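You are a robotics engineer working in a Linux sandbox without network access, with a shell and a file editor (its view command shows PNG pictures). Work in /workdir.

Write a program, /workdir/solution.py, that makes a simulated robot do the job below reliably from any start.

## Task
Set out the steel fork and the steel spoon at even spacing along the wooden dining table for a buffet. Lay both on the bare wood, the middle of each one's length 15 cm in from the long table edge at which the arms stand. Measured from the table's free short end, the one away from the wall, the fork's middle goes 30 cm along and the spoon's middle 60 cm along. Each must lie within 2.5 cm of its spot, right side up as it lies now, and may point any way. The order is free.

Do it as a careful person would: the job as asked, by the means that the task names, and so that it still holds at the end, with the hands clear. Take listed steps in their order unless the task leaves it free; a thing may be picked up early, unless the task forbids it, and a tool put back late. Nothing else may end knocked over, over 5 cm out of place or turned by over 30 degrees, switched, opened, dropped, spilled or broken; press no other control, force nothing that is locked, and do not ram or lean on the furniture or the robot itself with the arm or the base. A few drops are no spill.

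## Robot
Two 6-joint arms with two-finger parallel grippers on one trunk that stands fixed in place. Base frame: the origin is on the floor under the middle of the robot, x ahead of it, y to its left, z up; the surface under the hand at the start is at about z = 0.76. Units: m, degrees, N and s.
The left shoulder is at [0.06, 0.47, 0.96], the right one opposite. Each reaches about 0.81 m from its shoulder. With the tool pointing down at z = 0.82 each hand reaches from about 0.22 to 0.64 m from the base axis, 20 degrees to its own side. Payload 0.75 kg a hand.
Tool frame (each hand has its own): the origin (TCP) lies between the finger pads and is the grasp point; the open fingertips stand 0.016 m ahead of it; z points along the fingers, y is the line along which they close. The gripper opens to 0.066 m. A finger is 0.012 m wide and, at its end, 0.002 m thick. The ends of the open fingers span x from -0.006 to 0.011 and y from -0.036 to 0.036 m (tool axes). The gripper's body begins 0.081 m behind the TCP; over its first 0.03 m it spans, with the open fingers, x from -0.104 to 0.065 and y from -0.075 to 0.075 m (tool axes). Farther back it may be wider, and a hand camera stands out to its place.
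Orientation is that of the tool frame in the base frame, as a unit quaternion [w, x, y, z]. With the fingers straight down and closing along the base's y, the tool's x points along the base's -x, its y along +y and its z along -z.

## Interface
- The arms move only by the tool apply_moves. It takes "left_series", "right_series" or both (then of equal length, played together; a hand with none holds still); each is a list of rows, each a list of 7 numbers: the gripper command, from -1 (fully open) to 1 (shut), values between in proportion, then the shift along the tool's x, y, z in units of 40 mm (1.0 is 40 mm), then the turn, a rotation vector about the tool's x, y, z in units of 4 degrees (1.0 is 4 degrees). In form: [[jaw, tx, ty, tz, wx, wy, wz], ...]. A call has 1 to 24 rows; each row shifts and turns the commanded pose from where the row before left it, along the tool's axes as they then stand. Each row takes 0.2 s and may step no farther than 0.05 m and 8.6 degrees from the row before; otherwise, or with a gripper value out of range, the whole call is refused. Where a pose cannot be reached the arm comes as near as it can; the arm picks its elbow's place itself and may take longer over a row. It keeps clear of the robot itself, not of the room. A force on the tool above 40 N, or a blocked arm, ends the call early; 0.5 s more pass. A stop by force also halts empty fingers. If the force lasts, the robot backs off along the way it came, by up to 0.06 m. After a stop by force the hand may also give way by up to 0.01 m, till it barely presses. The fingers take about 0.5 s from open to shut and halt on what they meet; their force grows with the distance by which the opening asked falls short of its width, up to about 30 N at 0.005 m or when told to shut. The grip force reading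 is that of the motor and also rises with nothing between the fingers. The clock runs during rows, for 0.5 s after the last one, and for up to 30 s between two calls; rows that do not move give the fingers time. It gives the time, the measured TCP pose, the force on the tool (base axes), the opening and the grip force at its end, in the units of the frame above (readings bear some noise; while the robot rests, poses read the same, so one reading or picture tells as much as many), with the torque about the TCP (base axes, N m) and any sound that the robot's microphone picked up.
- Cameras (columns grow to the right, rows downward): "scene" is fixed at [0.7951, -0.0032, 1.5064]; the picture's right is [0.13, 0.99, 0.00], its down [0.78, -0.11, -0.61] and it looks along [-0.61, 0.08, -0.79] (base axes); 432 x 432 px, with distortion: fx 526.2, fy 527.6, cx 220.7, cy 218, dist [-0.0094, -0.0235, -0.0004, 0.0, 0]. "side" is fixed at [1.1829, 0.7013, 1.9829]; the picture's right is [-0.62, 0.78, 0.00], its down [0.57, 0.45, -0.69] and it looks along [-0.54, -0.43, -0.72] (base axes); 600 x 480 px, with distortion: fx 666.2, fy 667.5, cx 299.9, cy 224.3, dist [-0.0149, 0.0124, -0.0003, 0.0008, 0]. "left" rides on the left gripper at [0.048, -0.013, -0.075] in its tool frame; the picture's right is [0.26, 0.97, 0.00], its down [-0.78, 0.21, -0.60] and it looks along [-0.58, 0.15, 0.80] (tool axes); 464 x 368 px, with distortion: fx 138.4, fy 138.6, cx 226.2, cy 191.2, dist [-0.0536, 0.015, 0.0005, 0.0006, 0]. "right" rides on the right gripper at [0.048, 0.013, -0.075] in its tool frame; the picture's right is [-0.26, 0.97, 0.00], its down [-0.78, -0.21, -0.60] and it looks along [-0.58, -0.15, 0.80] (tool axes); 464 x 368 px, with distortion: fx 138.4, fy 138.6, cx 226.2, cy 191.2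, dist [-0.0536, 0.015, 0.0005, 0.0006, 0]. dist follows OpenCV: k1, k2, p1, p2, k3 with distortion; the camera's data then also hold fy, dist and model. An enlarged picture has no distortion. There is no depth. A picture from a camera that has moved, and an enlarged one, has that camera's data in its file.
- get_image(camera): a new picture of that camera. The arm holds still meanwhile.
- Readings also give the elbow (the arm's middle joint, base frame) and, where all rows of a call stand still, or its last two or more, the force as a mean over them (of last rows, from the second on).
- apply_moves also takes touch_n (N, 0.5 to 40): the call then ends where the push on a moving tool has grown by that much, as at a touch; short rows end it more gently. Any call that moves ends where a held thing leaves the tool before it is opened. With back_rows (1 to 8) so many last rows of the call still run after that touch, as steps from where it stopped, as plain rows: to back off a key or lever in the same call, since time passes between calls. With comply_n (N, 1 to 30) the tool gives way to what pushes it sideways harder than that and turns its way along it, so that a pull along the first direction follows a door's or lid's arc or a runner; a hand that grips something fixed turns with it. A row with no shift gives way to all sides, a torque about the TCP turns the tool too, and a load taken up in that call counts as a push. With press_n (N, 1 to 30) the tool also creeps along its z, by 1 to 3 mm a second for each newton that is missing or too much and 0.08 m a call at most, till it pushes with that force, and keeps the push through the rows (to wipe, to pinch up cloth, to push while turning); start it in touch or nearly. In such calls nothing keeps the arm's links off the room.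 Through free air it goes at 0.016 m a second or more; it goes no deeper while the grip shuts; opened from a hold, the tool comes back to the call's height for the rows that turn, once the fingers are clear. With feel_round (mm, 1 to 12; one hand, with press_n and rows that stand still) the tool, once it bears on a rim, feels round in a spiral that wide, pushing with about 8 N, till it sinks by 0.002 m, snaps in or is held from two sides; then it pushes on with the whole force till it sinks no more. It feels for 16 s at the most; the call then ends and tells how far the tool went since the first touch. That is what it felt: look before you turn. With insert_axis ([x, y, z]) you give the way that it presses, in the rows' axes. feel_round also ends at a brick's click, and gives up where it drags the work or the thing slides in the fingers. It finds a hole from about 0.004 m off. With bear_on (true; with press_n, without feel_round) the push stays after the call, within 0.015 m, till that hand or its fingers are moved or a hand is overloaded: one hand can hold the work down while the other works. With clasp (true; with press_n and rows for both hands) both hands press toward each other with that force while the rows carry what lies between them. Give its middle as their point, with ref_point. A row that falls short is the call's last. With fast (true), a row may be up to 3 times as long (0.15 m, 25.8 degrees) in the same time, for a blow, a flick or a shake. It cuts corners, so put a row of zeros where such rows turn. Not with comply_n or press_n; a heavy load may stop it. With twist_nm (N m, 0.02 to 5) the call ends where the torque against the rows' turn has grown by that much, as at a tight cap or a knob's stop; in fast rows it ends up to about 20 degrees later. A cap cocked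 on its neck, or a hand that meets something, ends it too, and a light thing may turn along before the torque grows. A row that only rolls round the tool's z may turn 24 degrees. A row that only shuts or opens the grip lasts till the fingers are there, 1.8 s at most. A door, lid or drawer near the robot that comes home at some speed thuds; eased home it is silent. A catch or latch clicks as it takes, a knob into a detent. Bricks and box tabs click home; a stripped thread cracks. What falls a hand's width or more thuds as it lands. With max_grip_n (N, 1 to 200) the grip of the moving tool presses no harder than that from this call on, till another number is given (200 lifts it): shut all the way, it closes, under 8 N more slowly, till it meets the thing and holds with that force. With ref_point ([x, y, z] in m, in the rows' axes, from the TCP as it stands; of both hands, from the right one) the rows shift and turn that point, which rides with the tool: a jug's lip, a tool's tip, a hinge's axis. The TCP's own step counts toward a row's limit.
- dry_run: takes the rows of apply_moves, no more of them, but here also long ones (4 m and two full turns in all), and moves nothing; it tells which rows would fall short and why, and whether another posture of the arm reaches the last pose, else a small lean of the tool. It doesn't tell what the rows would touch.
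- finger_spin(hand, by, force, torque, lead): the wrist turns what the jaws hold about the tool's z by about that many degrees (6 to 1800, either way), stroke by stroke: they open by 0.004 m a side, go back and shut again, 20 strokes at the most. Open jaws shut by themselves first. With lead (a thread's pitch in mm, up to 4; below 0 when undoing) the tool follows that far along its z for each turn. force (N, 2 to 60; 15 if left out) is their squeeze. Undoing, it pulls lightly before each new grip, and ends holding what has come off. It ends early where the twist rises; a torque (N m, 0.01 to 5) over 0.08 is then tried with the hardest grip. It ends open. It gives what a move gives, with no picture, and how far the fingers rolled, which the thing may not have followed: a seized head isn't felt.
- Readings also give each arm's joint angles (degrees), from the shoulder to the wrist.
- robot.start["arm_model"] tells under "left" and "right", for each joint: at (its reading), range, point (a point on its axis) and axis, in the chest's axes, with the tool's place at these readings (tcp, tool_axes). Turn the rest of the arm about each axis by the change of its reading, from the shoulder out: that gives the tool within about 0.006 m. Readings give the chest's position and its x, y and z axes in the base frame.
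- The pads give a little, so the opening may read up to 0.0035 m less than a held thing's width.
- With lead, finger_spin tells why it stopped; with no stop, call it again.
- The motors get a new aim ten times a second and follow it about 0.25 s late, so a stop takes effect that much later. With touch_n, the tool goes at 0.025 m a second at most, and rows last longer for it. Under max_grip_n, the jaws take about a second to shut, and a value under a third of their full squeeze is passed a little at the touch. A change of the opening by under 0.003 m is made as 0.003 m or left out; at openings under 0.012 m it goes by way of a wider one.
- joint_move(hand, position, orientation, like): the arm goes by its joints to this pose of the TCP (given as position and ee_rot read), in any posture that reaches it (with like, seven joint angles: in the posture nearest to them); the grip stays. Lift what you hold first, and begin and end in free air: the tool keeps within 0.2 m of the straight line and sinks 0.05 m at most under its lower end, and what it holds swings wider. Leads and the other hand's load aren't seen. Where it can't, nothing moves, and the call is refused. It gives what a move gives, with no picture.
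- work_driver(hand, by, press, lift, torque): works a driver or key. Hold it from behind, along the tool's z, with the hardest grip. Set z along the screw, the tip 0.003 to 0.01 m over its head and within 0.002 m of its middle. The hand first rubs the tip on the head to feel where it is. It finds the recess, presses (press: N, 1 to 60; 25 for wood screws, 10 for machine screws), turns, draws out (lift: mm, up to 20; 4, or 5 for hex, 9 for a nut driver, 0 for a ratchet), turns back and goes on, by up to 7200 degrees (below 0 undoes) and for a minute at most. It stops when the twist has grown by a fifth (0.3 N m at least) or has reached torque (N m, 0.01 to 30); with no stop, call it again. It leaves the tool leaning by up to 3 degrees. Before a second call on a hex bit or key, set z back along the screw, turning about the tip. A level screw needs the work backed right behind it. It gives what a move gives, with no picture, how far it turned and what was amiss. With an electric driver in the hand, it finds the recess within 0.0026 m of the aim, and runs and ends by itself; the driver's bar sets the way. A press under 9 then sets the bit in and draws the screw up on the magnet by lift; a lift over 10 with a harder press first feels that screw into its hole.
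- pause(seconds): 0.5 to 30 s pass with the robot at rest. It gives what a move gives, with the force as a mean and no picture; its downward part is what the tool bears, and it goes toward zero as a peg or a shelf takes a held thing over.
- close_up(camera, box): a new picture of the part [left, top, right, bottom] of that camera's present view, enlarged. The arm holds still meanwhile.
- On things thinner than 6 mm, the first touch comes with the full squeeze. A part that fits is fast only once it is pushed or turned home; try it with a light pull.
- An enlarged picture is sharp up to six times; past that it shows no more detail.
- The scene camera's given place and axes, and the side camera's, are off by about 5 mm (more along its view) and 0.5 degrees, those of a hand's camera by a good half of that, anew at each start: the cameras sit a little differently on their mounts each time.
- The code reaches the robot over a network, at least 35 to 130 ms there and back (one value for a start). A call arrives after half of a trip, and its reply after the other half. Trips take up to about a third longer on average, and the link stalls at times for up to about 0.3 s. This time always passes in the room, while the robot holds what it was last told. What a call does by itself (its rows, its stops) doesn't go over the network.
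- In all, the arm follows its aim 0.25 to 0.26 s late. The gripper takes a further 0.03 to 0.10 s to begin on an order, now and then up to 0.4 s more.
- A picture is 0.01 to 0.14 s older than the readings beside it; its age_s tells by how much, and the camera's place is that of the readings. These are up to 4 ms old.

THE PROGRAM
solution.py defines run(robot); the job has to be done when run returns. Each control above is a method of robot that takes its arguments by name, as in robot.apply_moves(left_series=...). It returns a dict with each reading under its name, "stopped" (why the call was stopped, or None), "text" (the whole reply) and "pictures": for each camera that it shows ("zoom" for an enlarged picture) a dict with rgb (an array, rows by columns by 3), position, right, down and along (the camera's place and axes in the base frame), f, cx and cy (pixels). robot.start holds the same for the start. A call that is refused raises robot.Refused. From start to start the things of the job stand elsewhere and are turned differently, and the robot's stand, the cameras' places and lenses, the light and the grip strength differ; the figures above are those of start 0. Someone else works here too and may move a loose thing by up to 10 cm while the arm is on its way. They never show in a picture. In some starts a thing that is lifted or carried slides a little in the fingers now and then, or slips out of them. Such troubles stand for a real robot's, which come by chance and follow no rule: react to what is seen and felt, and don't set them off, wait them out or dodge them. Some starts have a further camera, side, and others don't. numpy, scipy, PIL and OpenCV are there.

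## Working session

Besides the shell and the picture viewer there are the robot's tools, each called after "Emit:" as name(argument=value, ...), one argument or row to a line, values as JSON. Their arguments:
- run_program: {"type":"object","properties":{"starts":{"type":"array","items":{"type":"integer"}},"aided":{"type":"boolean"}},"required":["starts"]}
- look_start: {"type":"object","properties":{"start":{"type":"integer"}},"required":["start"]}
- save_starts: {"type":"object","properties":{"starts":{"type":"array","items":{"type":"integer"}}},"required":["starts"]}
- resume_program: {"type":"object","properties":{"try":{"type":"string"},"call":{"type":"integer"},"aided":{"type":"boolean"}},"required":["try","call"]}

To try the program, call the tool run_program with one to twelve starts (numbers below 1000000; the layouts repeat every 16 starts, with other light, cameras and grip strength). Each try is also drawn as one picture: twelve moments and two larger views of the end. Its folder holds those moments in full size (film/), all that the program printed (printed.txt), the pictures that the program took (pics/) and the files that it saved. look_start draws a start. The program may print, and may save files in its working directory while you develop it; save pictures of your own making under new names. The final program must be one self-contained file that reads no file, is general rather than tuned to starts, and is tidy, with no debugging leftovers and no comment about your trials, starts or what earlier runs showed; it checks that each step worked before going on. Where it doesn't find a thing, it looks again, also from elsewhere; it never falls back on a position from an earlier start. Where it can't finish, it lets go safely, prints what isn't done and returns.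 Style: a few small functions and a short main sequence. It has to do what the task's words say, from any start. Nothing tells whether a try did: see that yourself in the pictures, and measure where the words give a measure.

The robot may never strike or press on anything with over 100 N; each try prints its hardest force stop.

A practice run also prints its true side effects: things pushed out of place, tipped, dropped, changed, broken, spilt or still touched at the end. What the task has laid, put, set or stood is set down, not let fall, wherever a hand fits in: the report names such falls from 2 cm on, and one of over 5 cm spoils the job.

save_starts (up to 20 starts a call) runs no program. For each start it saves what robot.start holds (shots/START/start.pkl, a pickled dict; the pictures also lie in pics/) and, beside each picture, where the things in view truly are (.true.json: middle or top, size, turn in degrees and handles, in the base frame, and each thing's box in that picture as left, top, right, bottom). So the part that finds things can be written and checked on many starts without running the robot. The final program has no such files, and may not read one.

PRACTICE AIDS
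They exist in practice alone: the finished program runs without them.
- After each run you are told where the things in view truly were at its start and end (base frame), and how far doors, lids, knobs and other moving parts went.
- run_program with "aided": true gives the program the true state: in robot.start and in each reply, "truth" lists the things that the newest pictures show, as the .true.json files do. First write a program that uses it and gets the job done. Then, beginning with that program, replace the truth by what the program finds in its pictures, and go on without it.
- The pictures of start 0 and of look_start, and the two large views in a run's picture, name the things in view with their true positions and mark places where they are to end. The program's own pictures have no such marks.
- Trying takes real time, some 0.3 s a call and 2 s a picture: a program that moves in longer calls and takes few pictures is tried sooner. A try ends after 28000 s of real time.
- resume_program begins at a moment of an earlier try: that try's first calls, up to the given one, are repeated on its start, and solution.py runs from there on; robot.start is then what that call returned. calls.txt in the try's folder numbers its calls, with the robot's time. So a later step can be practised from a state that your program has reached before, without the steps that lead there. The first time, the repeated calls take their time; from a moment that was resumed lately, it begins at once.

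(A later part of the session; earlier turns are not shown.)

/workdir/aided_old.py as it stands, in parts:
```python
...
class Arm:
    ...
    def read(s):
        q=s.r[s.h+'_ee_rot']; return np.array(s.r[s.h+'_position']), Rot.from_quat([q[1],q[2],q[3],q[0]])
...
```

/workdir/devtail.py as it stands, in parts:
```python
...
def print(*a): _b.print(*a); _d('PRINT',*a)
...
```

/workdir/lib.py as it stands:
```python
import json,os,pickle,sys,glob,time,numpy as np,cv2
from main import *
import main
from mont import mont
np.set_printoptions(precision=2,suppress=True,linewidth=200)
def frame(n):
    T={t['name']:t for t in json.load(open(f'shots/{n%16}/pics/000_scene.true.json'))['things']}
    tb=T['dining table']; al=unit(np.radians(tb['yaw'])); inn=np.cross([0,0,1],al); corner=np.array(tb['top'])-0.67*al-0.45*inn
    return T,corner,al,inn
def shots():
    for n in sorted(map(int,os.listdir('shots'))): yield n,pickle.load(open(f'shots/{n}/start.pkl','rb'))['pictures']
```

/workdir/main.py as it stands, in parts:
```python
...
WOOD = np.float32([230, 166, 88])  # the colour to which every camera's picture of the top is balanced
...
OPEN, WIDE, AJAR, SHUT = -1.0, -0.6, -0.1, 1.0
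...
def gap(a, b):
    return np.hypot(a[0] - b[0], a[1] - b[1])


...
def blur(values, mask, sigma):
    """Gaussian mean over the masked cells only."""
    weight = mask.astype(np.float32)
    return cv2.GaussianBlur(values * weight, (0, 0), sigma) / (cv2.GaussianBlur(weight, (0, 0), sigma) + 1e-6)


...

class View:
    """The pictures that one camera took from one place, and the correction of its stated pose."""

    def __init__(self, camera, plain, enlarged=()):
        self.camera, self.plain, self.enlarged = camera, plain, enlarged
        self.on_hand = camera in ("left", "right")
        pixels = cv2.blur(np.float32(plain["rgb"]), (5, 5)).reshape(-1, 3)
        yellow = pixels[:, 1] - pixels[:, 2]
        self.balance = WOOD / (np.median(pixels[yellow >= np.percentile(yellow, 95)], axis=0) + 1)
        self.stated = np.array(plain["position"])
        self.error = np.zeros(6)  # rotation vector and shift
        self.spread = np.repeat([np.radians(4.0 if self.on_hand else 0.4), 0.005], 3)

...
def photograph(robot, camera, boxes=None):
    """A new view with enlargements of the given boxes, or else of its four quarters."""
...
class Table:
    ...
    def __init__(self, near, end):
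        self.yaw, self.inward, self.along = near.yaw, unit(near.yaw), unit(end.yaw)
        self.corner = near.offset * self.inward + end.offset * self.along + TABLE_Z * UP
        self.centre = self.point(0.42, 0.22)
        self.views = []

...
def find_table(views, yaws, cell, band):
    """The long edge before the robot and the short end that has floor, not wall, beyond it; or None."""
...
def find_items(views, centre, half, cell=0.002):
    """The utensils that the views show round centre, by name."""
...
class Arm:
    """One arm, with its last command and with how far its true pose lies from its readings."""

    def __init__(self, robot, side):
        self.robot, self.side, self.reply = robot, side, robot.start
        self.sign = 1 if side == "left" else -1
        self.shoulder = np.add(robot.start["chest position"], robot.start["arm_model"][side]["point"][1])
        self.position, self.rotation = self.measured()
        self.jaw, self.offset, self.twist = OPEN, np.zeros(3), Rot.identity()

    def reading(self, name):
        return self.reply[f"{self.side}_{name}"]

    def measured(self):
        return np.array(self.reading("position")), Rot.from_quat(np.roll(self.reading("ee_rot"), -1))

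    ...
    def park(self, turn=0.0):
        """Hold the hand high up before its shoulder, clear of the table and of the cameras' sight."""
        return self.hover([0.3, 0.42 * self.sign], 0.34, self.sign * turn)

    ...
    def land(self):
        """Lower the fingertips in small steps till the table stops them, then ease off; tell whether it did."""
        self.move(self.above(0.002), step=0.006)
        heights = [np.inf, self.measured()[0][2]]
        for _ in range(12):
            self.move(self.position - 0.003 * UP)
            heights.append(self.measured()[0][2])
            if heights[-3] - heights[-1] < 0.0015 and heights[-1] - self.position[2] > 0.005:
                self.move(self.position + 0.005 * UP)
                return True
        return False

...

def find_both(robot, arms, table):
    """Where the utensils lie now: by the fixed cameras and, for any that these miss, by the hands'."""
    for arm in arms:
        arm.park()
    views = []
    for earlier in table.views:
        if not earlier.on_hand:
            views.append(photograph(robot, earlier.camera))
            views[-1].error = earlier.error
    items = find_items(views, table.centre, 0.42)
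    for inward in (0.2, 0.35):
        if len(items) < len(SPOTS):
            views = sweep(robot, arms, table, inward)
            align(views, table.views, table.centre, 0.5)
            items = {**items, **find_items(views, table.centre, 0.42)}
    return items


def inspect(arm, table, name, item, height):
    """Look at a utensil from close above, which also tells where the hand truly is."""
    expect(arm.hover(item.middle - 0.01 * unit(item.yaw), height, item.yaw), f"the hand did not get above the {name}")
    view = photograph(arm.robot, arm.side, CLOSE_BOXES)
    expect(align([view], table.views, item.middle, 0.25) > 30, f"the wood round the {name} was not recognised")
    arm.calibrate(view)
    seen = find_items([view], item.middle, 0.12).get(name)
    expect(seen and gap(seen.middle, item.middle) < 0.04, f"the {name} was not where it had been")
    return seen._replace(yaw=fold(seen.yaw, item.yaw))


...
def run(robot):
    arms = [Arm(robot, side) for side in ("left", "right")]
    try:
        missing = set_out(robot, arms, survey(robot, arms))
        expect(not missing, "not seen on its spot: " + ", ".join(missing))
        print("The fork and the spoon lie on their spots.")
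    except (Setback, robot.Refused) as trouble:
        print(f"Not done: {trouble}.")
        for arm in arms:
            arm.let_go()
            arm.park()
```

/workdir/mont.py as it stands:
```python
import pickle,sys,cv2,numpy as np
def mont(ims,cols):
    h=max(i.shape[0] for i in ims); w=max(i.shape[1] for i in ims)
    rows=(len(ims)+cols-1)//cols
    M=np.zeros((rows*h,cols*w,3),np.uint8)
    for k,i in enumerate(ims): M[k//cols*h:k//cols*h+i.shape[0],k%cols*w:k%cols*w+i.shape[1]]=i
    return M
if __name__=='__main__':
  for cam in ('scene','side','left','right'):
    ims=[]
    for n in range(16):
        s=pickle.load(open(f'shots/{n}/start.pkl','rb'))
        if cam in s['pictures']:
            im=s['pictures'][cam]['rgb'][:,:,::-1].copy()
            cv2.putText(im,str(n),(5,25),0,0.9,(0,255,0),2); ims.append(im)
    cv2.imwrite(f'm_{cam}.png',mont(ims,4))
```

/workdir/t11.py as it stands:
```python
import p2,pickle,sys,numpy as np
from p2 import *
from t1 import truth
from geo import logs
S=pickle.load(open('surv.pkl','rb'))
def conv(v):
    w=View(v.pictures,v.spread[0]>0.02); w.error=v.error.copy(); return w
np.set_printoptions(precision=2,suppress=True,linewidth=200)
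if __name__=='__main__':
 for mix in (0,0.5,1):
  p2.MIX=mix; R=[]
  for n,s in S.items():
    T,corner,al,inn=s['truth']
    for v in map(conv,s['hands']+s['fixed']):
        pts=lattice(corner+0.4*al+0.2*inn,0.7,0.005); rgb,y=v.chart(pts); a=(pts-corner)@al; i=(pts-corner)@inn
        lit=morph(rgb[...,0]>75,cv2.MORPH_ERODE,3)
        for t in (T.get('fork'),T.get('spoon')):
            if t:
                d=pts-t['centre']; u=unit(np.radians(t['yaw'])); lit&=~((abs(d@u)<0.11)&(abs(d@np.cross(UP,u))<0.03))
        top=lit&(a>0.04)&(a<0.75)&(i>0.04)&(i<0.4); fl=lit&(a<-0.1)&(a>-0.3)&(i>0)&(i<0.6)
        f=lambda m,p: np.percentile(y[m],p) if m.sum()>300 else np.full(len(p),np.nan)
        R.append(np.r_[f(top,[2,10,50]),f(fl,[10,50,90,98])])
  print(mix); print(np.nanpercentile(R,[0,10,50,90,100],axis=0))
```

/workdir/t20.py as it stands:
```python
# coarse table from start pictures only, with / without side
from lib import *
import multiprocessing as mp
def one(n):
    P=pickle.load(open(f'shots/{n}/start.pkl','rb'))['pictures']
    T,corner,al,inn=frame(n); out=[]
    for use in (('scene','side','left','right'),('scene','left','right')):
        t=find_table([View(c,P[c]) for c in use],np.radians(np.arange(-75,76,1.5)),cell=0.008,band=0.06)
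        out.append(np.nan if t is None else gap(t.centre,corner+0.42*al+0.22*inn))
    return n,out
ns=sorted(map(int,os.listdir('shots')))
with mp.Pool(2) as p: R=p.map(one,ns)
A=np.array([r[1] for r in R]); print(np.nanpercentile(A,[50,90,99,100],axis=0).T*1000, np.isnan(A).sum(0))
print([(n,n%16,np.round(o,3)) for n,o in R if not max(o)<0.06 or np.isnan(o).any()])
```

```bash
cd /workdir && cat t16.py | head -60; python - <<'EOF'
import pickle
S=pickle.load(open('/workdir/surv2.pkl','rb'))
print(type(S), len(S))
k=list(S)[0] if isinstance(S,dict) else 0
print(k, type(S[k]), S[k].keys() if isinstance(S[k],dict) else len(S[k]))
EOF
ls runs/*/*.pkl; ls runs/008_start32 runs/011_start61
```

```text
from t11 import *
import json,os
cv2.setNumThreads(1)
S=pickle.load(open('surv2.pkl','rb'))
def judge(out,T,tr=None,fr=None):
    res=[]; used=set()
    for name in ('fork','spoon'):
        if name not in T: continue
        c=np.array(T[name]['centre']); k=min(range(len(out)),key=lambda k:np.linalg.norm((out[k][name].middle-c)[:2]))
        f=out[k][name]; o=out[k]['fork' if name=='spoon' else 'spoon']; d=(f.middle-c)[:2]
        if np.linalg.norm(d)<0.04:
            e=[(f.middle-fr[0])@fr[i]-(c-tr[0])@tr[i] for i in (1,2)] if fr else d
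            used.add(k); res.append((name,f.score,f.score-o.score,e[0]*1000,e[1]*1000,(np.degrees(f.yaw)-T[name]['yaw']+180)%360-180))
        else: res.append((name,0,0,0,0,0))
    false=max([max(f.score for f in out[k].values()) for k in range(len(out)) if k not in used])
    return res,false
rows=[]
if sys.argv[1]=='s':
    for n in sorted(int(x) for x in os.listdir('shots')):
        s=pickle.load(open(f'shots/{n}/start.pkl','rb'))
        T,corner,al,inn=truth([dict(truth=json.load(open(f'shots/{n}/pics/000_scene.true.json'))['things'])])
        res,false=judge(find_items([View([s['pictures']['scene']],False)],corner+0.45*al+0.2*inn,0.35),T)
        rows+=[(n,'scene',false)+r for r in res]
else:
    for n,s in S.items():
        T,corner,al,inn=s['truth']
        near,end=find_table(s['hands'],0.003,np.arctan2(inn[1],inn[0])+np.radians(np.arange(-5,5,0.1)),0.02)
        fr=(near.offset*unit(near.yaw)+end.offset*unit(end.yaw),unit(end.yaw),unit(near.yaw))
        for tag,vs in (('all',s['hands']+s['fixed']),('scene',s['fixed'][:1])):
            res,false=judge(find_items(vs,corner+0.45*al+0.2*inn,0.35),T,(corner,al,inn),fr); rows+=[(n,tag,false)+r for r in res]
        for tag,name,t,v in s['near']:
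            res,false=judge(find_items([v],t[name]['centre'],0.15),{name:t[name]},(corner,al,inn),fr)
            rows+=[(n,tag.split()[0],0)+r for r in res]
for tag in sorted({r[1] for r in rows}):
  for name in ('fork','spoon'):
    R=[r for r in rows if r[3]==name and r[1]==tag]; A=np.array([(r[2],)+r[4:] for r in R])
    print(tag,name,len(R),'false/score/margin/along/in/yaw'); print(*np.percentile(A,[0,50,100],axis=0).T)
    for r in R:
        if r[4]<0.65 or r[5]<0.03 or r[2]>0.6 or abs(r[8])>5: print('  ',r[0],r[1],np.array((r[2],)+r[4:]))
<class 'dict'> 15
18 <class 'dict'> dict_keys(['fixed', 'hands', 'near', 'truth'])
runs/005_start0/log.pkl
runs/005_start5/log.pkl
runs/006_start5/log.pkl
runs/006_start9/log.pkl
runs/007_start18/log.pkl
runs/007_start19/log.pkl
runs/007_start5/log.pkl
runs/008_start32/log.pkl
runs/008_start33/log.pkl
runs/008_start36/log.pkl
runs/008_start38/log.pkl
runs/008_start39/log.pkl
runs/008_start40/log.pkl
runs/008_start41/log.pkl
runs/008_start42/log.pkl
runs/008_start43/log.pkl
runs/008_start44/log.pkl
runs/008_start45/log.pkl
runs/008_start46/log.pkl
runs/010_start48/log.pkl
runs/010_start85/log.pkl
runs/011_start49/log.pkl
runs/011_start50/log.pkl
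runs/011_start51/log.pkl
runs/011_start52/log.pkl
runs/011_start54/log.pkl
runs/011_start55/log.pkl
runs/011_start56/log.pkl
runs/011_start57/log.pkl
runs/011_start58/log.pkl
runs/011_start59/log.pkl
runs/011_start60/log.pkl
runs/011_start61/log.pkl
runs/008_start32:
calls.txt
dbg.txt
film
film.png
log.pkl
pics
printed.txt
solution.py

runs/011_start61:
calls.txt
dbg.txt
film
film.png
log.pkl
pics
printed.txt
solution.py
```

```bash
cd /workdir && cat > t21.py <<'EOF'
from lib import *
def woodcol(p,q=95):
    px=cv2.blur(p['rgb'].astype('f4'),(5,5)).reshape(-1,3); y=px[:,1]-px[:,2]
    return np.median(px[y>=np.percentile(y,q)],0)
R=[]
for n,P in shots():
    for c,p in P.items():
        w=woodcol(p); R.append((n%16==5 and c=='right',n,c,w))
for f in (True,False):
    W=np.array([r[3] for r in R if r[0]==f])
    print(f,len(W))
    for nm,v in (('yellow',W[:,1]-W[:,2]),('B/G',W[:,2]/W[:,1]),('G/R',W[:,1]/W[:,0]),('B/R',W[:,2]/W[:,0]),('R',W[:,0]),('wd',(W[:,1]-W[:,2])/np.sqrt(23.4*(W[:,0]+30)))):
        print('  ',nm,np.percentile(v,[0,1,5,50,95,100]) if not f else np.sort(v))
EOF
python t21.py
```

```text
True 11
   yellow [42.46 42.92 43.76 45.96 48.44 52.64 55.08 56.24 59.76 60.96 64.36]
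   B/G [0.6  0.63 0.63 0.66 0.66 0.68 0.68 0.68 0.69 0.7  0.71]
   G/R [0.75 0.75 0.77 0.77 0.78 0.78 0.8  0.8  0.8  0.81 0.81]
   B/R [0.45 0.49 0.5  0.52 0.52 0.52 0.53 0.54 0.54 0.55 0.55]
   R [174.48 176.28 182.04 184.68 191.2  196.12 198.16 213.38 215.64 216.   224.8 ]
   wd [0.6  0.61 0.62 0.63 0.7  0.73 0.74 0.75 0.79 0.82 0.85]
False 513
   yellow [ 63.28  64.14  67.6   78.8   91.5  110.32]
   B/G [0.4  0.48 0.49 0.53 0.57 0.6 ]
   G/R [0.6  0.66 0.69 0.72 0.77 0.91]
   B/R [0.24 0.32 0.34 0.38 0.43 0.53]
   R [183.6  189.69 202.74 230.92 254.   254.48]
   wd [0.86 0.87 0.91 1.01 1.12 1.35]
```

```bash
cd /workdir && cat > t22.py <<'EOF'
from lib import *
def yel(p):
    px=cv2.blur(p['rgb'].astype('f4'),(5,5)).reshape(-1,3); y=px[:,1]-px[:,2]
    w=np.median(px[y>=np.percentile(y,95)],0); return w[1]-w[2]
for f in sorted(glob.glob('runs/01*/log.pkl')):
    n=int(f.split('start')[1].split('/')[0]); L=pickle.load(open(f,'rb'))
    T,corner,al,inn=frame(n)
    allv=[View(c,p) for c,p in L['start'].items()]+[View(l['camera'],l['plain'],l['enlarged']) for l in L['log'][:4]]
    out=[]
    for sel in (lambda v:not v.on_hand, lambda v:True, lambda v:not v.on_hand or yel(v.plain)>66, lambda v:v.camera=='scene', lambda v:v.camera=='scene' or v.on_hand and yel(v.plain)>66):
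        t=find_table([v for v in allv if sel(v)],np.radians(np.arange(-75,76,1.5)),cell=0.008,band=0.06)
        out.append(np.nan if t is None else gap(t.centre,corner+0.42*al+0.22*inn))
    print(n,n%16,np.round(np.array(out)*1000),[(v.camera[0],int(yel(v.plain))) for v in allv])
EOF
python t22.py
```

```text
48 0 [14. 12. 12. 14. 10.] [('s', 74), ('r', 83), ('l', 78), ('s', 80), ('s', 74), ('s', 80), ('l', 77), ('r', 75)]
85 5 [48. 41. 41. nan nan] [('s', 71), ('r', 46), ('l', 78), ('s', 81), ('s', 72), ('s', 81), ('l', 82), ('r', 40)]
49 1 [ 6.  5.  3. nan 14.] [('s', 72), ('r', 71), ('l', 83), ('s', 66), ('s', 73), ('s', 67), ('l', 84), ('r', 65)]
50 2 [ 9.  9.  9. nan 14.] [('s', 73), ('r', 70), ('l', 80), ('s', 68), ('s', 73), ('s', 67), ('l', 95), ('r', 68)]
51 3 [14. 14. 14. 19. 19.] [('s', 68), ('r', 85), ('l', 91), ('s', 83), ('s', 68), ('s', 83), ('l', 94), ('r', 85)]
52 4 [22. 23. 23. 24. 14.] [('s', 82), ('r', 65), ('l', 78), ('s', 74), ('s', 82), ('s', 74), ('l', 73), ('r', 61)]
54 6 [ 9.  9.  9. nan  9.] [('s', 79), ('r', 71), ('l', 86), ('s', 80), ('s', 78), ('s', 80), ('l', 87), ('r', 65)]
55 7 [ 9.  9.  9. 14. 18.] [('s', 65), ('r', 74), ('l', 77), ('s', 77), ('s', 67), ('s', 78), ('l', 71), ('r', 71)]
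56 8 [nan 22. 22. nan 22.] [('s', 77), ('r', 85), ('l', 89), ('s', 86), ('s', 77), ('s', 87), ('l', 93), ('r', 80)]
57 9 [nan 12. 12. nan 27.] [('s', 79), ('r', 73), ('l', 97), ('s', 79), ('s', 80), ('s', 79), ('l', 91), ('r', 66)]
58 10 [nan 14. 14. nan 14.] [('s', 78), ('r', 73), ('l', 75), ('s', 75), ('s', 78), ('s', 76), ('l', 86), ('r', 69)]
59 11 [ 9.  9.  9. 12. 12.] [('s', 70), ('r', 76), ('l', 71), ('s', 69), ('s', 70), ('s', 68), ('l', 70), ('r', 66)]
60 12 [ 6.  6.  6. nan 23.] [('s', 80), ('r', 80), ('l', 84), ('s', 84), ('s', 80), ('s', 84), ('l', 80), ('r', 78)]
61 13 [15. 14. 14. 15. 16.] [('s', 83), ('r', 100), ('l', 80), ('s', 81), ('s', 84), ('s', 80), ('l', 78), ('r', 109)]
```

```bash
cd /workdir && python - <<'EOF'
s=open('main.py').read()
s=s.replace('''        pixels = cv2.blur(np.float32(plain["rgb"]), (5, 5)).reshape(-1, 3)
        yellow = pixels[:, 1] - pixels[:, 2]
        self.balance = WOOD / (np.median(pixels[yellow >= np.percentile(yellow, 95)], axis=0) + 1)
''','''        self.balance = WOOD / wood_colour(plain)
''')
s=s.replace('''class View:
''','''def wood_colour(picture):
    """The colour of the picture's yellowest part; that of dim wood where it shows nothing but floor."""
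    pixels = cv2.blur(np.float32(picture["rgb"]), (5, 5)).reshape(-1, 3)
    yellow = pixels[:, 1] - pixels[:, 2]
    colour = np.median(pixels[yellow >= np.percentile(yellow, 95)], axis=0)
    return colour if colour[1] - colour[2] > 65 else 0.85 * WOOD


class View:
''')
open('main.py','w').write(s)
EOF
python t20.py; python t22.py | cut -c1-40; echo OLD; sed 's/from main import \*/from main_v1 import */' lib.py > lib1.py; sed 's/from lib import/from lib1 import/' t20.py > t20o.py; python t20o.py
```

```text
[[ 10.74  24.66  43.73  45.19]
 [ 16.49  34.52 141.28 556.63]] [ 2 12]
[(5, 5, array([0.01,  nan])), (12, 12, array([0.01,  nan])), (14, 14, array([nan, nan])), (18, 2, array([0.01,  nan])), (20, 4, array([0.  , 0.16])), (26, 10, array([0.01,  nan])), (31, 15, array([ nan, 0.06])), (208, 0, array([0.01,  nan])), (211, 3, array([0.04,  nan])), (236, 12, array([0.01, 0.06])), (251, 11, array([0.01,  nan])), (259, 3, array([0.02,  nan])), (261, 5, array([0.01, 0.56])), (263, 7, array([0.02,  nan])), (277, 5, array([0.01,  nan])), (278, 6, array([0.04,  nan]))]
48 0 [14. 12. 12. 14. 10.] [('s', 74), (
85 5 [48. 40. 41. nan nan] [('s', 71), (
49 1 [ 6.  5.  3. nan 14.] [('s', 72), (
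50 2 [ 9.  9.  9. nan 14.] [('s', 73), (
51 3 [14. 14. 14. 19. 19.] [('s', 68), (
52 4 [22. 23. 23. 24. 14.] [('s', 82), (
54 6 [ 9.  9.  9. nan 14.] [('s', 79), (
55 7 [ 9.  9.  9. 18. 18.] [('s', 65), (
56 8 [nan 28. 28. nan 28.] [('s', 77), (
57 9 [nan 12. 12. nan 27.] [('s', 79), (
58 10 [nan 14. 14. nan 14.] [('s', 78), 
59 11 [ 9.  9.  9. 12. 12.] [('s', 70), 
60 12 [ 6.  6.  6. nan 23.] [('s', 80), 
61 13 [15. 14. 14. 15. 16.] [('s', 83), 
OLD
[[ 12.66  29.22  43.59  64.62]
 [ 17.01  34.68 418.74 564.69]] [1 6]
[(5, 5, array([nan, nan])), (18, 2, array([0.01,  nan])), (26, 10, array([0.01,  nan])), (31, 15, array([0.07, 0.06])), (251, 11, array([0.03,  nan])), (259, 3, array([0.01,  nan])), (261, 5, array([0.01, 0.56])), (263, 7, array([0.01,  nan])), (277, 5, array([0.02, 0.53]))]
```

```bash
cd /workdir && grep -n -B6 -A22 FAIL runs/011_start54/dbg.txt | cut -c1-230 | head -120
```

```text
29-    right t 39.2 [ 0.42  -0.102  0.776] err [0. 0. 9.] lean 0 F [-6.0, -5.6, 11.1] w 0.0354 0.0 
30-    right t 40.0 [ 0.42  -0.102  0.776] err [ 0.  0. 12.] lean 0 F [-9.3, -9.2, 14.2] w 0.035 0.1 
31-    right t 40.8 [ 0.42  -0.102  0.776] err [0. 0. 7.] lean 0 F [-5.4, -5.6, 9.5] w 0.035 0.1 
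32-    right t 41.8 [ 0.421 -0.1    0.776] err [1. 2. 7.] lean 1 F [-0.8, 0.7, 7.3] w 0.0129 29.7 
33-    right t 43.2 [ 0.414 -0.108  0.798] err [ -6.  -6. -19.] lean 2 F [-0.9, 0.3, -8.3] w 0.0139 0.1 
34-PRINT Looking again: the spoon slipped as it was lifted.
35:    left t 44.1 [0.299 0.421 1.1  ] err [0. 0. 0.] lean 1 F [-2.0, 0.3, -1.8] w 0.066 0.1 FAIL stopped in row 1 (right hand): the held thing left the tool; the commanded pose is now the
36-    left t 45.0 [0.299 0.421 1.1  ] err [0. 0. 0.] lean 1 F [-1.6, 1.3, -1.2] w 0.066 0.0 
37-    right t 46.0 [ 0.415 -0.108  0.799] err [ -6.  -6. -18.] lean 2 F [0.0, -0.1, -0.1] w 0.036 0.0 
38-    right t 47.0 [ 0.411 -0.111  0.802] err [ -9.  -9. -36.] lean 4 F [-1.3, -0.4, -8.6] w 0.036 0.0 
39-    left t 47.7 [0.299 0.42  1.1  ] err [-1.  0.  0.] lean 0 F [0.1, 1.5, 1.9] w 0.066 0.2 
40-    right t 51.0 [ 0.304 -0.418  1.085] err [  4.   2. -15.] lean 1 F [1.5, 1.1, -7.7] w 0.066 0.0 
41-find_items 1.9s {'fork': (np.float64(0.9), array([0.5  , 0.157]), 270), 'spoon': (np.float64(0.88), array([ 0.408, -0.11 ]), 359)}
42-plan 0.0s ('spoon', 'right', array([ 0.348, -0.181,  0.76 ]))
43-    right t 56.0 [ 0.396 -0.116  0.907] err [ -2.  -6. -13.] lean 1 F [-11.3, -13.5, -2.0] w 0.066 0.2 
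44-align 1.8s (325, [('right', array([-0.9, -1. , -1. ]), array([ 1., -0., -3.]))])
45-find_items 1.5s {'spoon': (np.float64(0.94), array([ 0.411, -0.11 ]), 359)}
46-    right t 59.0 [ 0.398 -0.113  0.817] err [-3. -3. -8.] lean 1 F [2.9, 2.4, 5.5] w 0.066 0.2 
47-align 2.3s (165, [('right', array([-0.8, -1. , -0.6]), array([ 0., -1., -3.]))])
48-find_items 3.6s {'spoon': (np.float64(0.93), array([ 0.412, -0.11 ]), 359)}
49-    right t 61.4 [ 0.402 -0.116  0.786] err [ -9.  -8. -13.] lean 2 F [-11.3, -11.3, 4.7] w 0.036 0.0 
50-    right t 62.8 [ 0.404 -0.114  0.776] err [-7. -6. -4.] lean 2 F [-17.7, -16.4, 18.7] w 0.0343 0.2 
51-    right t 63.6 [ 0.404 -0.114  0.776] err [-7. -6. -1.] lean 1 F [-15.2, -15.0, 22.6] w 0.034 0.1 
52-    right t 64.4 [ 0.404 -0.114  0.776] err [-7. -6.  2.] lean 1 F [-20.9, -21.2, 25.6] w 0.0337 0.0 
53:    right t 65.7 [ 0.404 -0.115  0.777] err [0. 0. 0.] lean 2 F [-1.3, -1.8, 3.9] w 0.035 0.1 FAIL stopped in row 1 (right hand): the force on the tool passed its limit at 40 N (the reading
54-    right t 66.5 [ 0.404 -0.115  0.777] err [ 0. -0.  3.] lean 2 F [1.4, 1.4, 7.2] w 0.0354 0.1 
55-    right t 67.3 [ 0.404 -0.114  0.776] err [0. 0. 6.] lean 1 F [0.0, 0.4, 9.8] w 0.035 0.0 
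56-    right t 68.1 [ 0.404 -0.115  0.776] err [0. 0. 1.] lean 1 F [-2.0, -3.2, 3.8] w 0.035 0.1 
57-    right t 69.1 [ 0.404 -0.114  0.777] err [0. 0. 1.] lean 1 F [-4.4, -4.3, 1.4] w 0.0129 30.0 
58-    right t 70.3 [ 0.4   -0.118  0.802] err [ -4.  -4. -16.] lean 3 F [0.5, 0.3, -8.6] w 0.0129 30.0 
59-    right t 71.9 [ 0.345 -0.179  0.796] err [-1. -0. -8.] lean 2 F [10.6, 11.1, -6.4] w 0.0129 30.1 
60-    right t 73.5 [ 0.349 -0.175  0.787] err [3. 3. 7.] lean 0 F [2.1, 1.4, 6.1] w 0.0129 30.0 
61-    right t 74.3 [ 0.349 -0.175  0.784] err [3. 3. 7.] lean 0 F [0.6, 0.4, 6.3] w 0.0129 29.9 
62-    right t 75.1 [ 0.349 -0.175  0.781] err [3. 3. 7.] lean 0 F [2.6, 1.7, 4.2] w 0.0129 30.9 
63-    right t 75.9 [ 0.349 -0.175  0.779] err [3. 3. 8.] lean 0 F [3.1, 2.2, 5.5] w 0.0129 29.8 
64-    right t 76.7 [ 0.349 -0.175  0.777] err [2. 3. 8.] lean 0 F [-1.9, -2.4, 10.4] w 0.0129 30.3 
65-    right t 77.5 [ 0.349 -0.175  0.776] err [ 3.  3. 11.] lean 0 F [-2.4, -2.3, 14.7] w 0.0129 29.9 
66-    right t 78.3 [ 0.35  -0.174  0.777] err [ 4.  4. 14.] lean 0 F [-4.7, -4.3, 18.7] w 0.0129 30.2 
67-    right t 79.1 [ 0.35  -0.174  0.777] err [4. 4. 9.] lean 0 F [2.4, 1.5, 12.7] w 0.0129 30.0 
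68-    right t 79.9 [ 0.35  -0.174  0.777] err [4. 4. 7.] lean 0 F [-0.2, -1.3, 7.7] w 0.0129 30.0 
69-    right t 81.3 [ 0.35  -0.174  0.777] err [4. 4. 7.] lean 0 F [4.2, 3.6, 0.8] w 0.036 0.1 
70-    right t 82.7 [ 0.344 -0.179  0.827] err [ -2.  -1. -12.] lean 3 F [-0.8, 0.0, -9.6] w 0.036 0.1 
71-    right t 83.9 [ 0.336 -0.183  0.908] err [ -2.  -3. -12.] lean 1 F [0.8, -0.7, -8.6] w 0.066 0.2 
72-align 2.2s (292, [('right', array([-0.7, -0.9, -0.8]), array([ 1., -2., -3.]))])
73-find_items 3.1s {'spoon': (np.float64(0.92), array([ 0.358, -0.177]), 359)}
74-    right t 87.0 [ 0.348 -0.175  0.833] err [0. 2. 8.] lean 2 F [1.4, 2.3, 5.8] w 0.066 0.0 
75-align 1.5s (164, [('right', array([-0.4, -0.8, -0.4]), array([ 1., -2., -2.]))])
--
115-    left t 130.7 [0.505 0.163 0.776] err [1. 0. 3.] lean 0 F [4.6, -2.2, 5.1] w 0.036 0.1 
116-    left t 131.5 [0.505 0.163 0.776] err [1. 0. 6.] lean 0 F [-12.0, 7.2, 8.9] w 0.036 0.1 
117-    left t 132.3 [0.505 0.163 0.776] err [1. 0. 9.] lean 0 F [-2.5, 2.4, 12.8] w 0.0354 0.1 
118-    left t 133.1 [0.505 0.163 0.776] err [1. 0. 4.] lean 0 F [-5.8, 4.3, 7.1] w 0.0354 0.1 
119-    left t 134.1 [0.505 0.163 0.776] err [2. 0. 4.] lean 0 F [-10.1, 7.2, 5.4] w 0.0133 30.0 
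120-    left t 135.5 [0.496 0.168 0.794] err [ -7.   5. -25.] lean 3 F [-1.2, 0.3, -8.8] w 0.0133 30.3 
121:    left t 138.3 [0.348 0.13  0.793] err [0. 0. 0.] lean 2 F [2.4, -2.4, 0.6] w 0.0 23.9 FAIL stopped in row 8 (left hand): the held thing left the tool; the commanded pose is now the 
122-PRINT Looking again: the fork slipped as it was carried.
123-    left t 139.3 [0.348 0.13  0.793] err [0. 0. 0.] lean 2 F [2.4, -2.6, 1.1] w 0.036 0.0 
124-    left t 140.5 [0.345 0.134 0.825] err [ -4.   4. -15.] lean 4 F [-1.1, 0.3, -9.3] w 0.036 0.1 
125-    right t 141.3 [ 0.3   -0.423  1.097] err [ 0. -3. -3.] lean 1 F [-1.3, -1.5, -1.4] w 0.066 0.0 
126-    left t 144.6 [0.303 0.419 1.092] err [ 3. -1. -8.] lean 2 F [2.3, -0.8, -8.6] w 0.066 0.0 
127-    right t 145.3 [ 0.3   -0.422  1.097] err [ 0. -3. -3.] lean 1 F [0.1, -1.6, 0.2] w 0.066 0.0 
128-find_items 1.5s {'fork': (np.float64(0.91), array([0.365, 0.131]), 275), 'spoon': (np.float64(0.86), array([ 0.346, -0.177]), 359)}
129-plan 0.0s ('fork', 'left', array([0.347, 0.119, 0.76 ]))
130-    left t 151.0 [0.361 0.142 0.925] err [-2.  1.  5.] lean 1 F [-9.6, 11.9, -1.3] w 0.066 0.1 
131-align 0.7s (299, [('left', array([ 1.6,  0.6, -1.5]), array([ 0., -6., -2.]))])
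132-find_items 1.0s {'fork': (np.float64(0.87), array([0.364, 0.131]), 275)}
133-    left t 154.1 [0.364 0.139 0.834] err [ 2. -2.  9.] lean 1 F [1.8, -2.1, 5.0] w 0.066 0.1 
134-align 0.6s (179, [('left', array([ 1.5,  0.8, -1.6]), array([ 0., -7., -2.]))])
135-find_items 0.9s {'fork': (np.float64(0.87), array([0.364, 0.131]), 275)}
136-    left t 157.1 [0.368 0.134 0.806] err [ 2. -3.  7.] lean 1 F [3.1, -2.7, 5.7] w 0.036 0.1 
137-    left t 158.5 [0.368 0.134 0.789] err [ 2. -2.  8.] lean 1 F [1.4, -1.3, 5.5] w 0.036 0.0 
138-    left t 159.3 [0.368 0.134 0.786] err [ 2. -2.  8.] lean 1 F [0.0, 0.2, 5.8] w 0.036 0.1 
139-    left t 160.1 [0.368 0.134 0.783] err [ 2. -2.  8.] lean 1 F [-0.6, -0.1, 6.4] w 0.036 0.1 
140-    left t 160.9 [0.368 0.134 0.781] err [ 2. -3.  9.] lean 1 F [2.6, -2.9, 5.4] w 0.036 0.1 
141-    left t 161.8 [0.368 0.134 0.778] err [ 2. -2.  9.] lean 1 F [2.0, -2.6, 5.1] w 0.036 0.1 
142-    left t 162.5 [0.367 0.135 0.775] err [ 1. -2.  9.] lean 1 F [-1.8, 3.0, 8.0] w 0.036 0.0 
143-    left t 163.3 [0.368 0.135 0.775] err [ 2. -2. 12.] lean 1 F [-5.1, 6.2, 12.8] w 0.036 0.3 
```

```bash
cd /workdir && grep -h FAIL runs/*/dbg.txt | sed 's/.*FAIL//' | sort | uniq -c; grep -i -n "stop" runs/011_start54/calls.txt | head; sed -n 1,12p runs/011_start54/calls.txt | cut -c1-200; grep -n -B4 -A14 FAIL runs/011_start51/dbg.txt | cut -c1-230 | head -60
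```

```text
      1  stopped in row 1 (right hand): the force on the tool passed its limit at 40 N (the reading
      1  stopped in row 1 (right hand): the held thing left the tool; the commanded pose is now the
      1  stopped in row 4 (right hand): the held thing left the tool; the commanded pose is now the
      1  stopped in row 5 (right hand): the held thing left the tool; the commanded pose is now the
      1  stopped in row 8 (left hand): the held thing left the tool; the commanded pose is now the 
1 2.4 s apply_moves
2 4.6 s apply_moves
3 4.7 s get_image
4 4.8 s close_up
5 4.9 s close_up
6 5.0 s close_up
7 5.1 s close_up
8 5.2 s get_image
9 5.3 s close_up
10 5.4 s close_up
11 5.5 s close_up
12 5.6 s close_up
29-    right t 40.0 [ 0.453 -0.06   0.776] err [ 0.  4. 12.] lean 0 F [-15.4, -14.4, 9.2] w 0.0364 0.5 
30-    right t 40.8 [ 0.453 -0.06   0.776] err [0. 4. 7.] lean 0 F [-2.3, -0.8, 7.4] w 0.0364 2.0 
31-    right t 41.8 [ 0.454 -0.062  0.775] err [2. 1. 7.] lean 0 F [1.0, 0.1, 9.4] w 0.0128 33.1 
32-    right t 43.2 [ 0.448 -0.069  0.791] err [ -4.  -5. -23.] lean 2 F [0.9, 0.1, -9.0] w 0.0128 33.5 
33:    right t 45.4 [ 0.394 -0.138  0.793] err [0. 0. 0.] lean 2 F [3.7, 3.3, 1.2] w 0.0 23.6 FAIL stopped in row 5 (right hand): the held thing left the tool; the commanded pose is now the
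34-PRINT Looking again: the spoon slipped as it was carried.
35-    left t 46.2 [0.3   0.42  1.099] err [-0.  0. -1.] lean 1 F [1.0, 1.2, 1.6] w 0.066 0.0 
36-    right t 47.2 [ 0.394 -0.138  0.793] err [ 0.  0. -0.] lean 2 F [4.5, 4.4, 1.1] w 0.036 0.0 
37-    right t 48.4 [ 0.39  -0.142  0.818] err [ -4.  -4. -15.] lean 3 F [-1.4, -1.3, -9.1] w 0.036 0.0 
38-    left t 49.2 [0.299 0.42  1.099] err [-1.  0. -1.] lean 0 F [1.1, 0.6, 1.4] w 0.066 0.1 
39-    right t 52.2 [ 0.299 -0.42   1.093] err [-1.  0. -8.] lean 4 F [2.1, 1.3, -8.0] w 0.066 0.0 
40-find_items 7.9s {'fork': (np.float64(0.91), array([0.508, 0.169]), 270), 'spoon': (np.float64(0.87), array([ 0.416, -0.088]), 2)}
41-plan 0.0s ('spoon', 'right', array([ 0.356, -0.178,  0.76 ]))
42-    right t 58.1 [ 0.405 -0.092  0.924] err [-1. -3.  4.] lean 4 F [-13.8, -16.2, -3.5] w 0.066 0.1 
43-align 3.2s (414, [('right', array([ 3.3, -1.7, -1.3]), array([-5.,  5.,  1.]))])
44-find_items 2.6s {'spoon': (np.float64(0.93), array([ 0.419, -0.088]), 2)}
45-    right t 61.1 [ 0.41  -0.086  0.835] err [ 2.  3. 10.] lean 5 F [1.8, 1.9, 5.0] w 0.066 0.0 
46-align 0.5s (196, [('right', array([ 3.2, -2. , -1.6]), array([-6.,  6.,  1.]))])
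47-find_items 0.8s {'spoon': (np.float64(0.94), array([ 0.42 , -0.088]), 2)}
```

```bash
cd /workdir && grep -n -E " (39.2|40.0|40.8|41.8|43.2|44.1|45.0) s" runs/011_start54/calls.txt; sed -n 18,33p runs/011_start54/dbg.txt | cut -c1-150
cat > solution.py <<'EOF'
import numpy as np
def run(robot):
    def show(tag,r):
        print(tag,r['t'],'L',r['left_position'],r['left_ft_force'],'R',r['right_position'],r['right_ft_force'],r['right_grip_width'],r['right_gripper_force'],r['stopped'])
    show('start',robot.start); print(list(robot.start))
    r=robot.apply_moves(left_series=[[-1,0,0,-0.5,0,0,0]]*2); show('left up',r)
    r=robot.apply_moves(right_series=[[1,0,0,-0.34,0,0,0]]*3); show('right lift',r)
    for i in range(3):
        r=robot.apply_moves(right_series=[[1,0.4,0,0,0,0,0]]*4); show('right side',r)
        if r['stopped']: print(r['text']); break
    r=robot.pause(seconds=1); show('pause',r)
    r=robot.apply_moves(left_series=[[-1,0,0,0,0,0,0]]*2); show('left still',r)
EOF
```

```text
52:52 39.2 s apply_moves
53:53 40.0 s apply_moves
54:54 40.8 s apply_moves
55:55 41.8 s apply_moves
56:56 43.2 s apply_moves
57:57 44.1 s apply_moves
58:58 45.0 s apply_moves
    right t 28.4 [ 0.408 -0.105  0.922] err [ 0. -1.  2.] lean 0 F [-13.7, -14.4, -3.7] w 0.066 0.0 
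align 0.9s (362, [('right', array([-0.8, -1. , -1.1]), array([ 1., -1., -3.]))])
find_items 1.0s {'spoon': (np.float64(0.93), array([ 0.42 , -0.105]), 360)}
    right t 31.5 [ 0.41  -0.102  0.833] err [0. 3. 8.] lean 2 F [2.1, 2.5, 6.1] w 0.066 0.1 
align 1.7s (186, [('right', array([-0.5, -0.9, -0.6]), array([ 0., -2., -2.]))])
find_items 5.5s {'spoon': (np.float64(0.93), array([ 0.421, -0.105]), 360)}
    right t 34.6 [ 0.417 -0.103  0.801] err [-3. -1.  4.] lean 0 F [-12.3, -12.4, 3.6] w 0.036 0.1 
    right t 36.0 [ 0.42  -0.102  0.784] err [-1. -0.  5.] lean 1 F [-7.6, -7.8, 4.1] w 0.036 0.2 
    right t 36.8 [ 0.419 -0.102  0.781] err [-1. -0.  4.] lean 0 F [-10.4, -10.8, 4.4] w 0.036 0.0 
    right t 37.6 [ 0.42  -0.102  0.779] err [-0. -0.  6.] lean 0 F [-8.6, -7.7, 5.1] w 0.036 0.0 
    right t 38.4 [ 0.42  -0.102  0.776] err [-0. -0.  6.] lean 0 F [-12.7, -12.0, 6.3] w 0.036 0.1 
    right t 39.2 [ 0.42  -0.102  0.776] err [0. 0. 9.] lean 0 F [-6.0, -5.6, 11.1] w 0.0354 0.0 
    right t 40.0 [ 0.42  -0.102  0.776] err [ 0.  0. 12.] lean 0 F [-9.3, -9.2, 14.2] w 0.035 0.1 
    right t 40.8 [ 0.42  -0.102  0.776] err [0. 0. 7.] lean 0 F [-5.4, -5.6, 9.5] w 0.035 0.1 
    right t 41.8 [ 0.421 -0.1    0.776] err [1. 2. 7.] lean 1 F [-0.8, 0.7, 7.3] w 0.0129 29.7 
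    right t 43.2 [ 0.414 -0.108  0.798] err [ -6.  -6. -19.] lean 2 F [-0.9, 0.3, -8.3] w 0.0139 0.1 
```

Emit:
resume_program(
  try="011_start54",
  call=55,
)

```text
start 54: the program ran to its end; ended at 48 s after 5 calls; force stops 0; side effects: none; picture: runs/016_start54/film.png
truly, at the start (base frame, m): fork middle [0.504, 0.159, 0.762], turned -90.0 degrees; dining table top [0.65, -0.25, 0.76], turned -90.0 degrees; spoon middle [0.423, -0.101, 0.764], turned 0.0 degrees; coaster middle [0.67, -0.25, 0.763], turned -90.0 degrees; place mat middle [0.38, -0.53, 0.764], turned -90.0 degrees
truly, at the end (base frame, m): fork middle [0.504, 0.159, 0.762], turned -90.0 degrees; dining table top [0.65, -0.25, 0.76], turned -90.0 degrees; spoon middle [0.409, -0.108, 0.764], turned 0.0 degrees; coaster middle [0.67, -0.25, 0.763], turned -90.0 degrees; place mat middle [0.38, -0.53, 0.764], turned -90.0 degrees
start 41.8 L [0.2993, 0.4211, 1.0997] [5.2, -0.2, 0.0] R [0.4205, -0.1, 0.7763] [-1.3, 0.4, 7.9] 0.0129 30.1 None
['stopped', 'text', 't', 'left_position', 'left_ee_rot', 'left_ft_force', 'left_mean force', 'left_wrist_torque', 'left_grip_width', 'left_gripper_force', 'left_joint angles', 'left_elbow', 'right_position', 'right_ee_rot', 'right_ft_force', 'right_mean force', 'right_wrist_torque', 'right_grip_width', 'right_gripper_force', 'right_joint angles', 'right_elbow', "right joints allow a turn about the tool's z of", 'chest position', 'chest axes', 'pictures', 'arm_model']
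left up 42.8 L [0.2956, 0.422, 1.1389] [-10.0, 1.3, -12.0] R [0.4206, -0.1, 0.7762] [-1.0, 0.1, 7.3] 0.0129 29.6 None
right lift 44.0 L [0.2956, 0.4219, 1.14] [-9.2, 1.6, -10.0] R [0.4157, -0.1057, 0.7889] [-0.6, -0.5, -9.9] 0.0129 29.9 None
right side 45.9 L [0.2957, 0.4219, 1.1404] [-2.8, 1.3, -3.0] R [0.3634, -0.1062, 0.7966] [0.8, 0.4, 0.0] 0.0 23.7 stopped in row 4 (right hand): the held thing left the tool; the commanded pose is now the measured one
t: 45.9
left_position: [0.2957, 0.4219, 1.1404]
left_ee_rot: [0.004, 0.001, 1.0, -0.007]
left_ft_force: [-2.8, 1.3, -3.0]
left_wrist_torque: [-0.11, -0.19, -0.06]
left_grip_width: 0.066
left_gripper_force: 0.1
left_joint angles: [11.0, -20.8, 0.0, 95.7, 0.7, 104.6, 11.1]
left_elbow: [0.0099, 0.48, 1.2619]
right_position: [0.3634, -0.1062, 0.7966]
right_ee_rot: [-0.015, -0.004, 1.0, -0.008]
right_ft_force: [0.8, 0.4, 0.0]
right_wrist_torque: [-0.06, 0.15, -0.04]
right_grip_width: 0.0
right_gripper_force: 23.7
right_joint angles: [49.9, 37.5, 0.0, 86.0, 0.9, 58.3, 49.0]
right_elbow: [0.2081, -0.2939, 1.162]
right joints allow a turn about the tool's z of: [120.0, -220.0]
chest position: [0.0001, -0.0001, 0.96]
chest axes: [[1.0, 0.0, 0.0], [0.0, 1.0, 0.0], [0.0, 0.0, 1.0]]
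stopped in row 4 (right hand): the held thing left the tool; the commanded pose is now the measured one
pause 47.4 L [0.2957, 0.4219, 1.1404] [-2.9, 1.2, -1.7] R [0.3634, -0.1062, 0.7966] [0.4, 0.4, 0.6] 0.0 22.7 None
left still 48.4 L [0.2957, 0.4219, 1.1405] [-3.3, 1.4, -1.8] R [0.3634, -0.1061, 0.7966] [0.6, -0.1, 0.5] 0.0 23.3 None
```

```bash
cd /workdir && sort runs/011_start61/printed.txt | uniq -c; grep -h "^align" runs/01*/dbg.txt | sed -E 's/align [0-9.]+s \(([0-9]+),.*/\1/' | sort -n | awk '{a[NR]=$1} END{print NR; for(i=1;i<=NR;i+=int(NR/25)) printf a[i]" "; print ""}'; grep -h "^align" runs/011_start61/dbg.txt | head -5 | cut -c1-200
```

```text
     20 Looking again: the spoon was not where it had been.
      1 Not done: not seen on its spot: fork, spoon.
124
125 153 164 165 177 196 199 211 231 240 253 257 261 273 278 288 290 296 299 301 303 313 325 337 343 360 384 432 1468 1720 1950 
align 6.2s (1740, [('left', array([ 0.1, -1.9, -4.3]), array([0., 2., 1.])), ('left', array([-0.5, -1.7, -4.2]), array([-3., -2., -0.])), ('right', array([4.1, 3. , 3.1]), array([ 4., -7.,  0.])), ('s
align 0.7s (289, [('right', array([3. , 3.8, 0.6]), array([ 4., -4.,  1.]))])
align 0.9s (302, [('right', array([2.9, 3.7, 0.6]), array([ 4., -4.,  1.]))])
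align 3.2s (288, [('right', array([3. , 3.8, 0.7]), array([ 4., -4.,  1.]))])
align 3.1s (303, [('right', array([3. , 3.8, 0.7]), array([ 4., -4.,  1.]))])
```

```bash
cd /workdir && python - <<'EOF'
s=open('main.py').read()
def rep(a,b):
    global s
    assert s.count(a)==1,a
    s=s.replace(a,b)
rep('''    def __init__(self, robot, side):
        self.robot, self.side, self.reply = robot, side, robot.start
        self.sign = 1 if side == "left" else -1
        self.shoulder = np.add(robot.start["chest position"], robot.start["arm_model"][side]["point"][1])
        self.position, self.rotation = self.measured()
        self.jaw, self.offset, self.twist = OPEN, np.zeros(3), Rot.identity()
''','''    def __init__(self, robot, side):
        self.robot, self.side, self.other = robot, side, None
        self.sign = 1 if side == "left" else -1
        self.shoulder = np.add(robot.start["chest position"], robot.start["arm_model"][side]["point"][1])
        self.jaw, self.offset, self.twist = OPEN, np.zeros(3), Rot.identity()
        self.restart(robot.start)

    def restart(self, reply):
        """Take the measured pose as the command, as the robot does for both hands at any stop."""
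        self.reply = reply
        self.position, self.rotation = self.measured()
''')
rep('''                self.position, self.rotation = self.measured()
                return False
''','''                for arm in (self, self.other):
                    arm.restart(self.reply)
                return False
''')
rep('''            if heights[-3] - heights[-1] < 0.0015 and heights[-1] - self.position[2] > 0.005:
''','''            pressing = heights[-1] - self.position[2] > 0.005 or self.reading("ft_force")[2] > 18
            if pressing and heights[-3] - heights[-1] < 0.0015:
''')
rep('''    arms = [Arm(robot, side) for side in ("left", "right")]
''','''    left, right = arms = Arm(robot, "left"), Arm(robot, "right")
    left.other, right.other = right, left
''')
rep('''def find_both(robot, arms, table):
    """Where the utensils lie now: by the fixed cameras and, for any that these miss, by the hands'."""
    for arm in arms:
        arm.park()
    views = []
    for earlier in table.views:
        if not earlier.on_hand:
            views.append(photograph(robot, earlier.camera))
            views[-1].error = earlier.error
    items = find_items(views, table.centre, 0.42)
''','''def overview(robot, table):
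    """New views from the fixed cameras, with the corrections that the survey found."""
    views = []
    for earlier in table.views:
        if not earlier.on_hand:
            views.append(photograph(robot, earlier.camera))
            views[-1].error = earlier.error
    return views


def find_both(robot, arms, table):
    """Where the utensils lie now: by the fixed cameras and, for any that these miss, by the hands'."""
    for arm in arms:
        arm.park()
    items = find_items(overview(robot, table), table.centre, 0.42)
''')
rep('''    seen = find_items([view], item.middle, 0.12).get(name)
''','''    seen = (find_items([view], item.middle, 0.12).get(name)
            or find_items(overview(arm.robot, table), item.middle, 0.12).get(name))
''')
open('main.py','w').write(s)
EOF
cat main.py devtail.py > solution.py; python -c "import solution"
```

```text
(no output)
```

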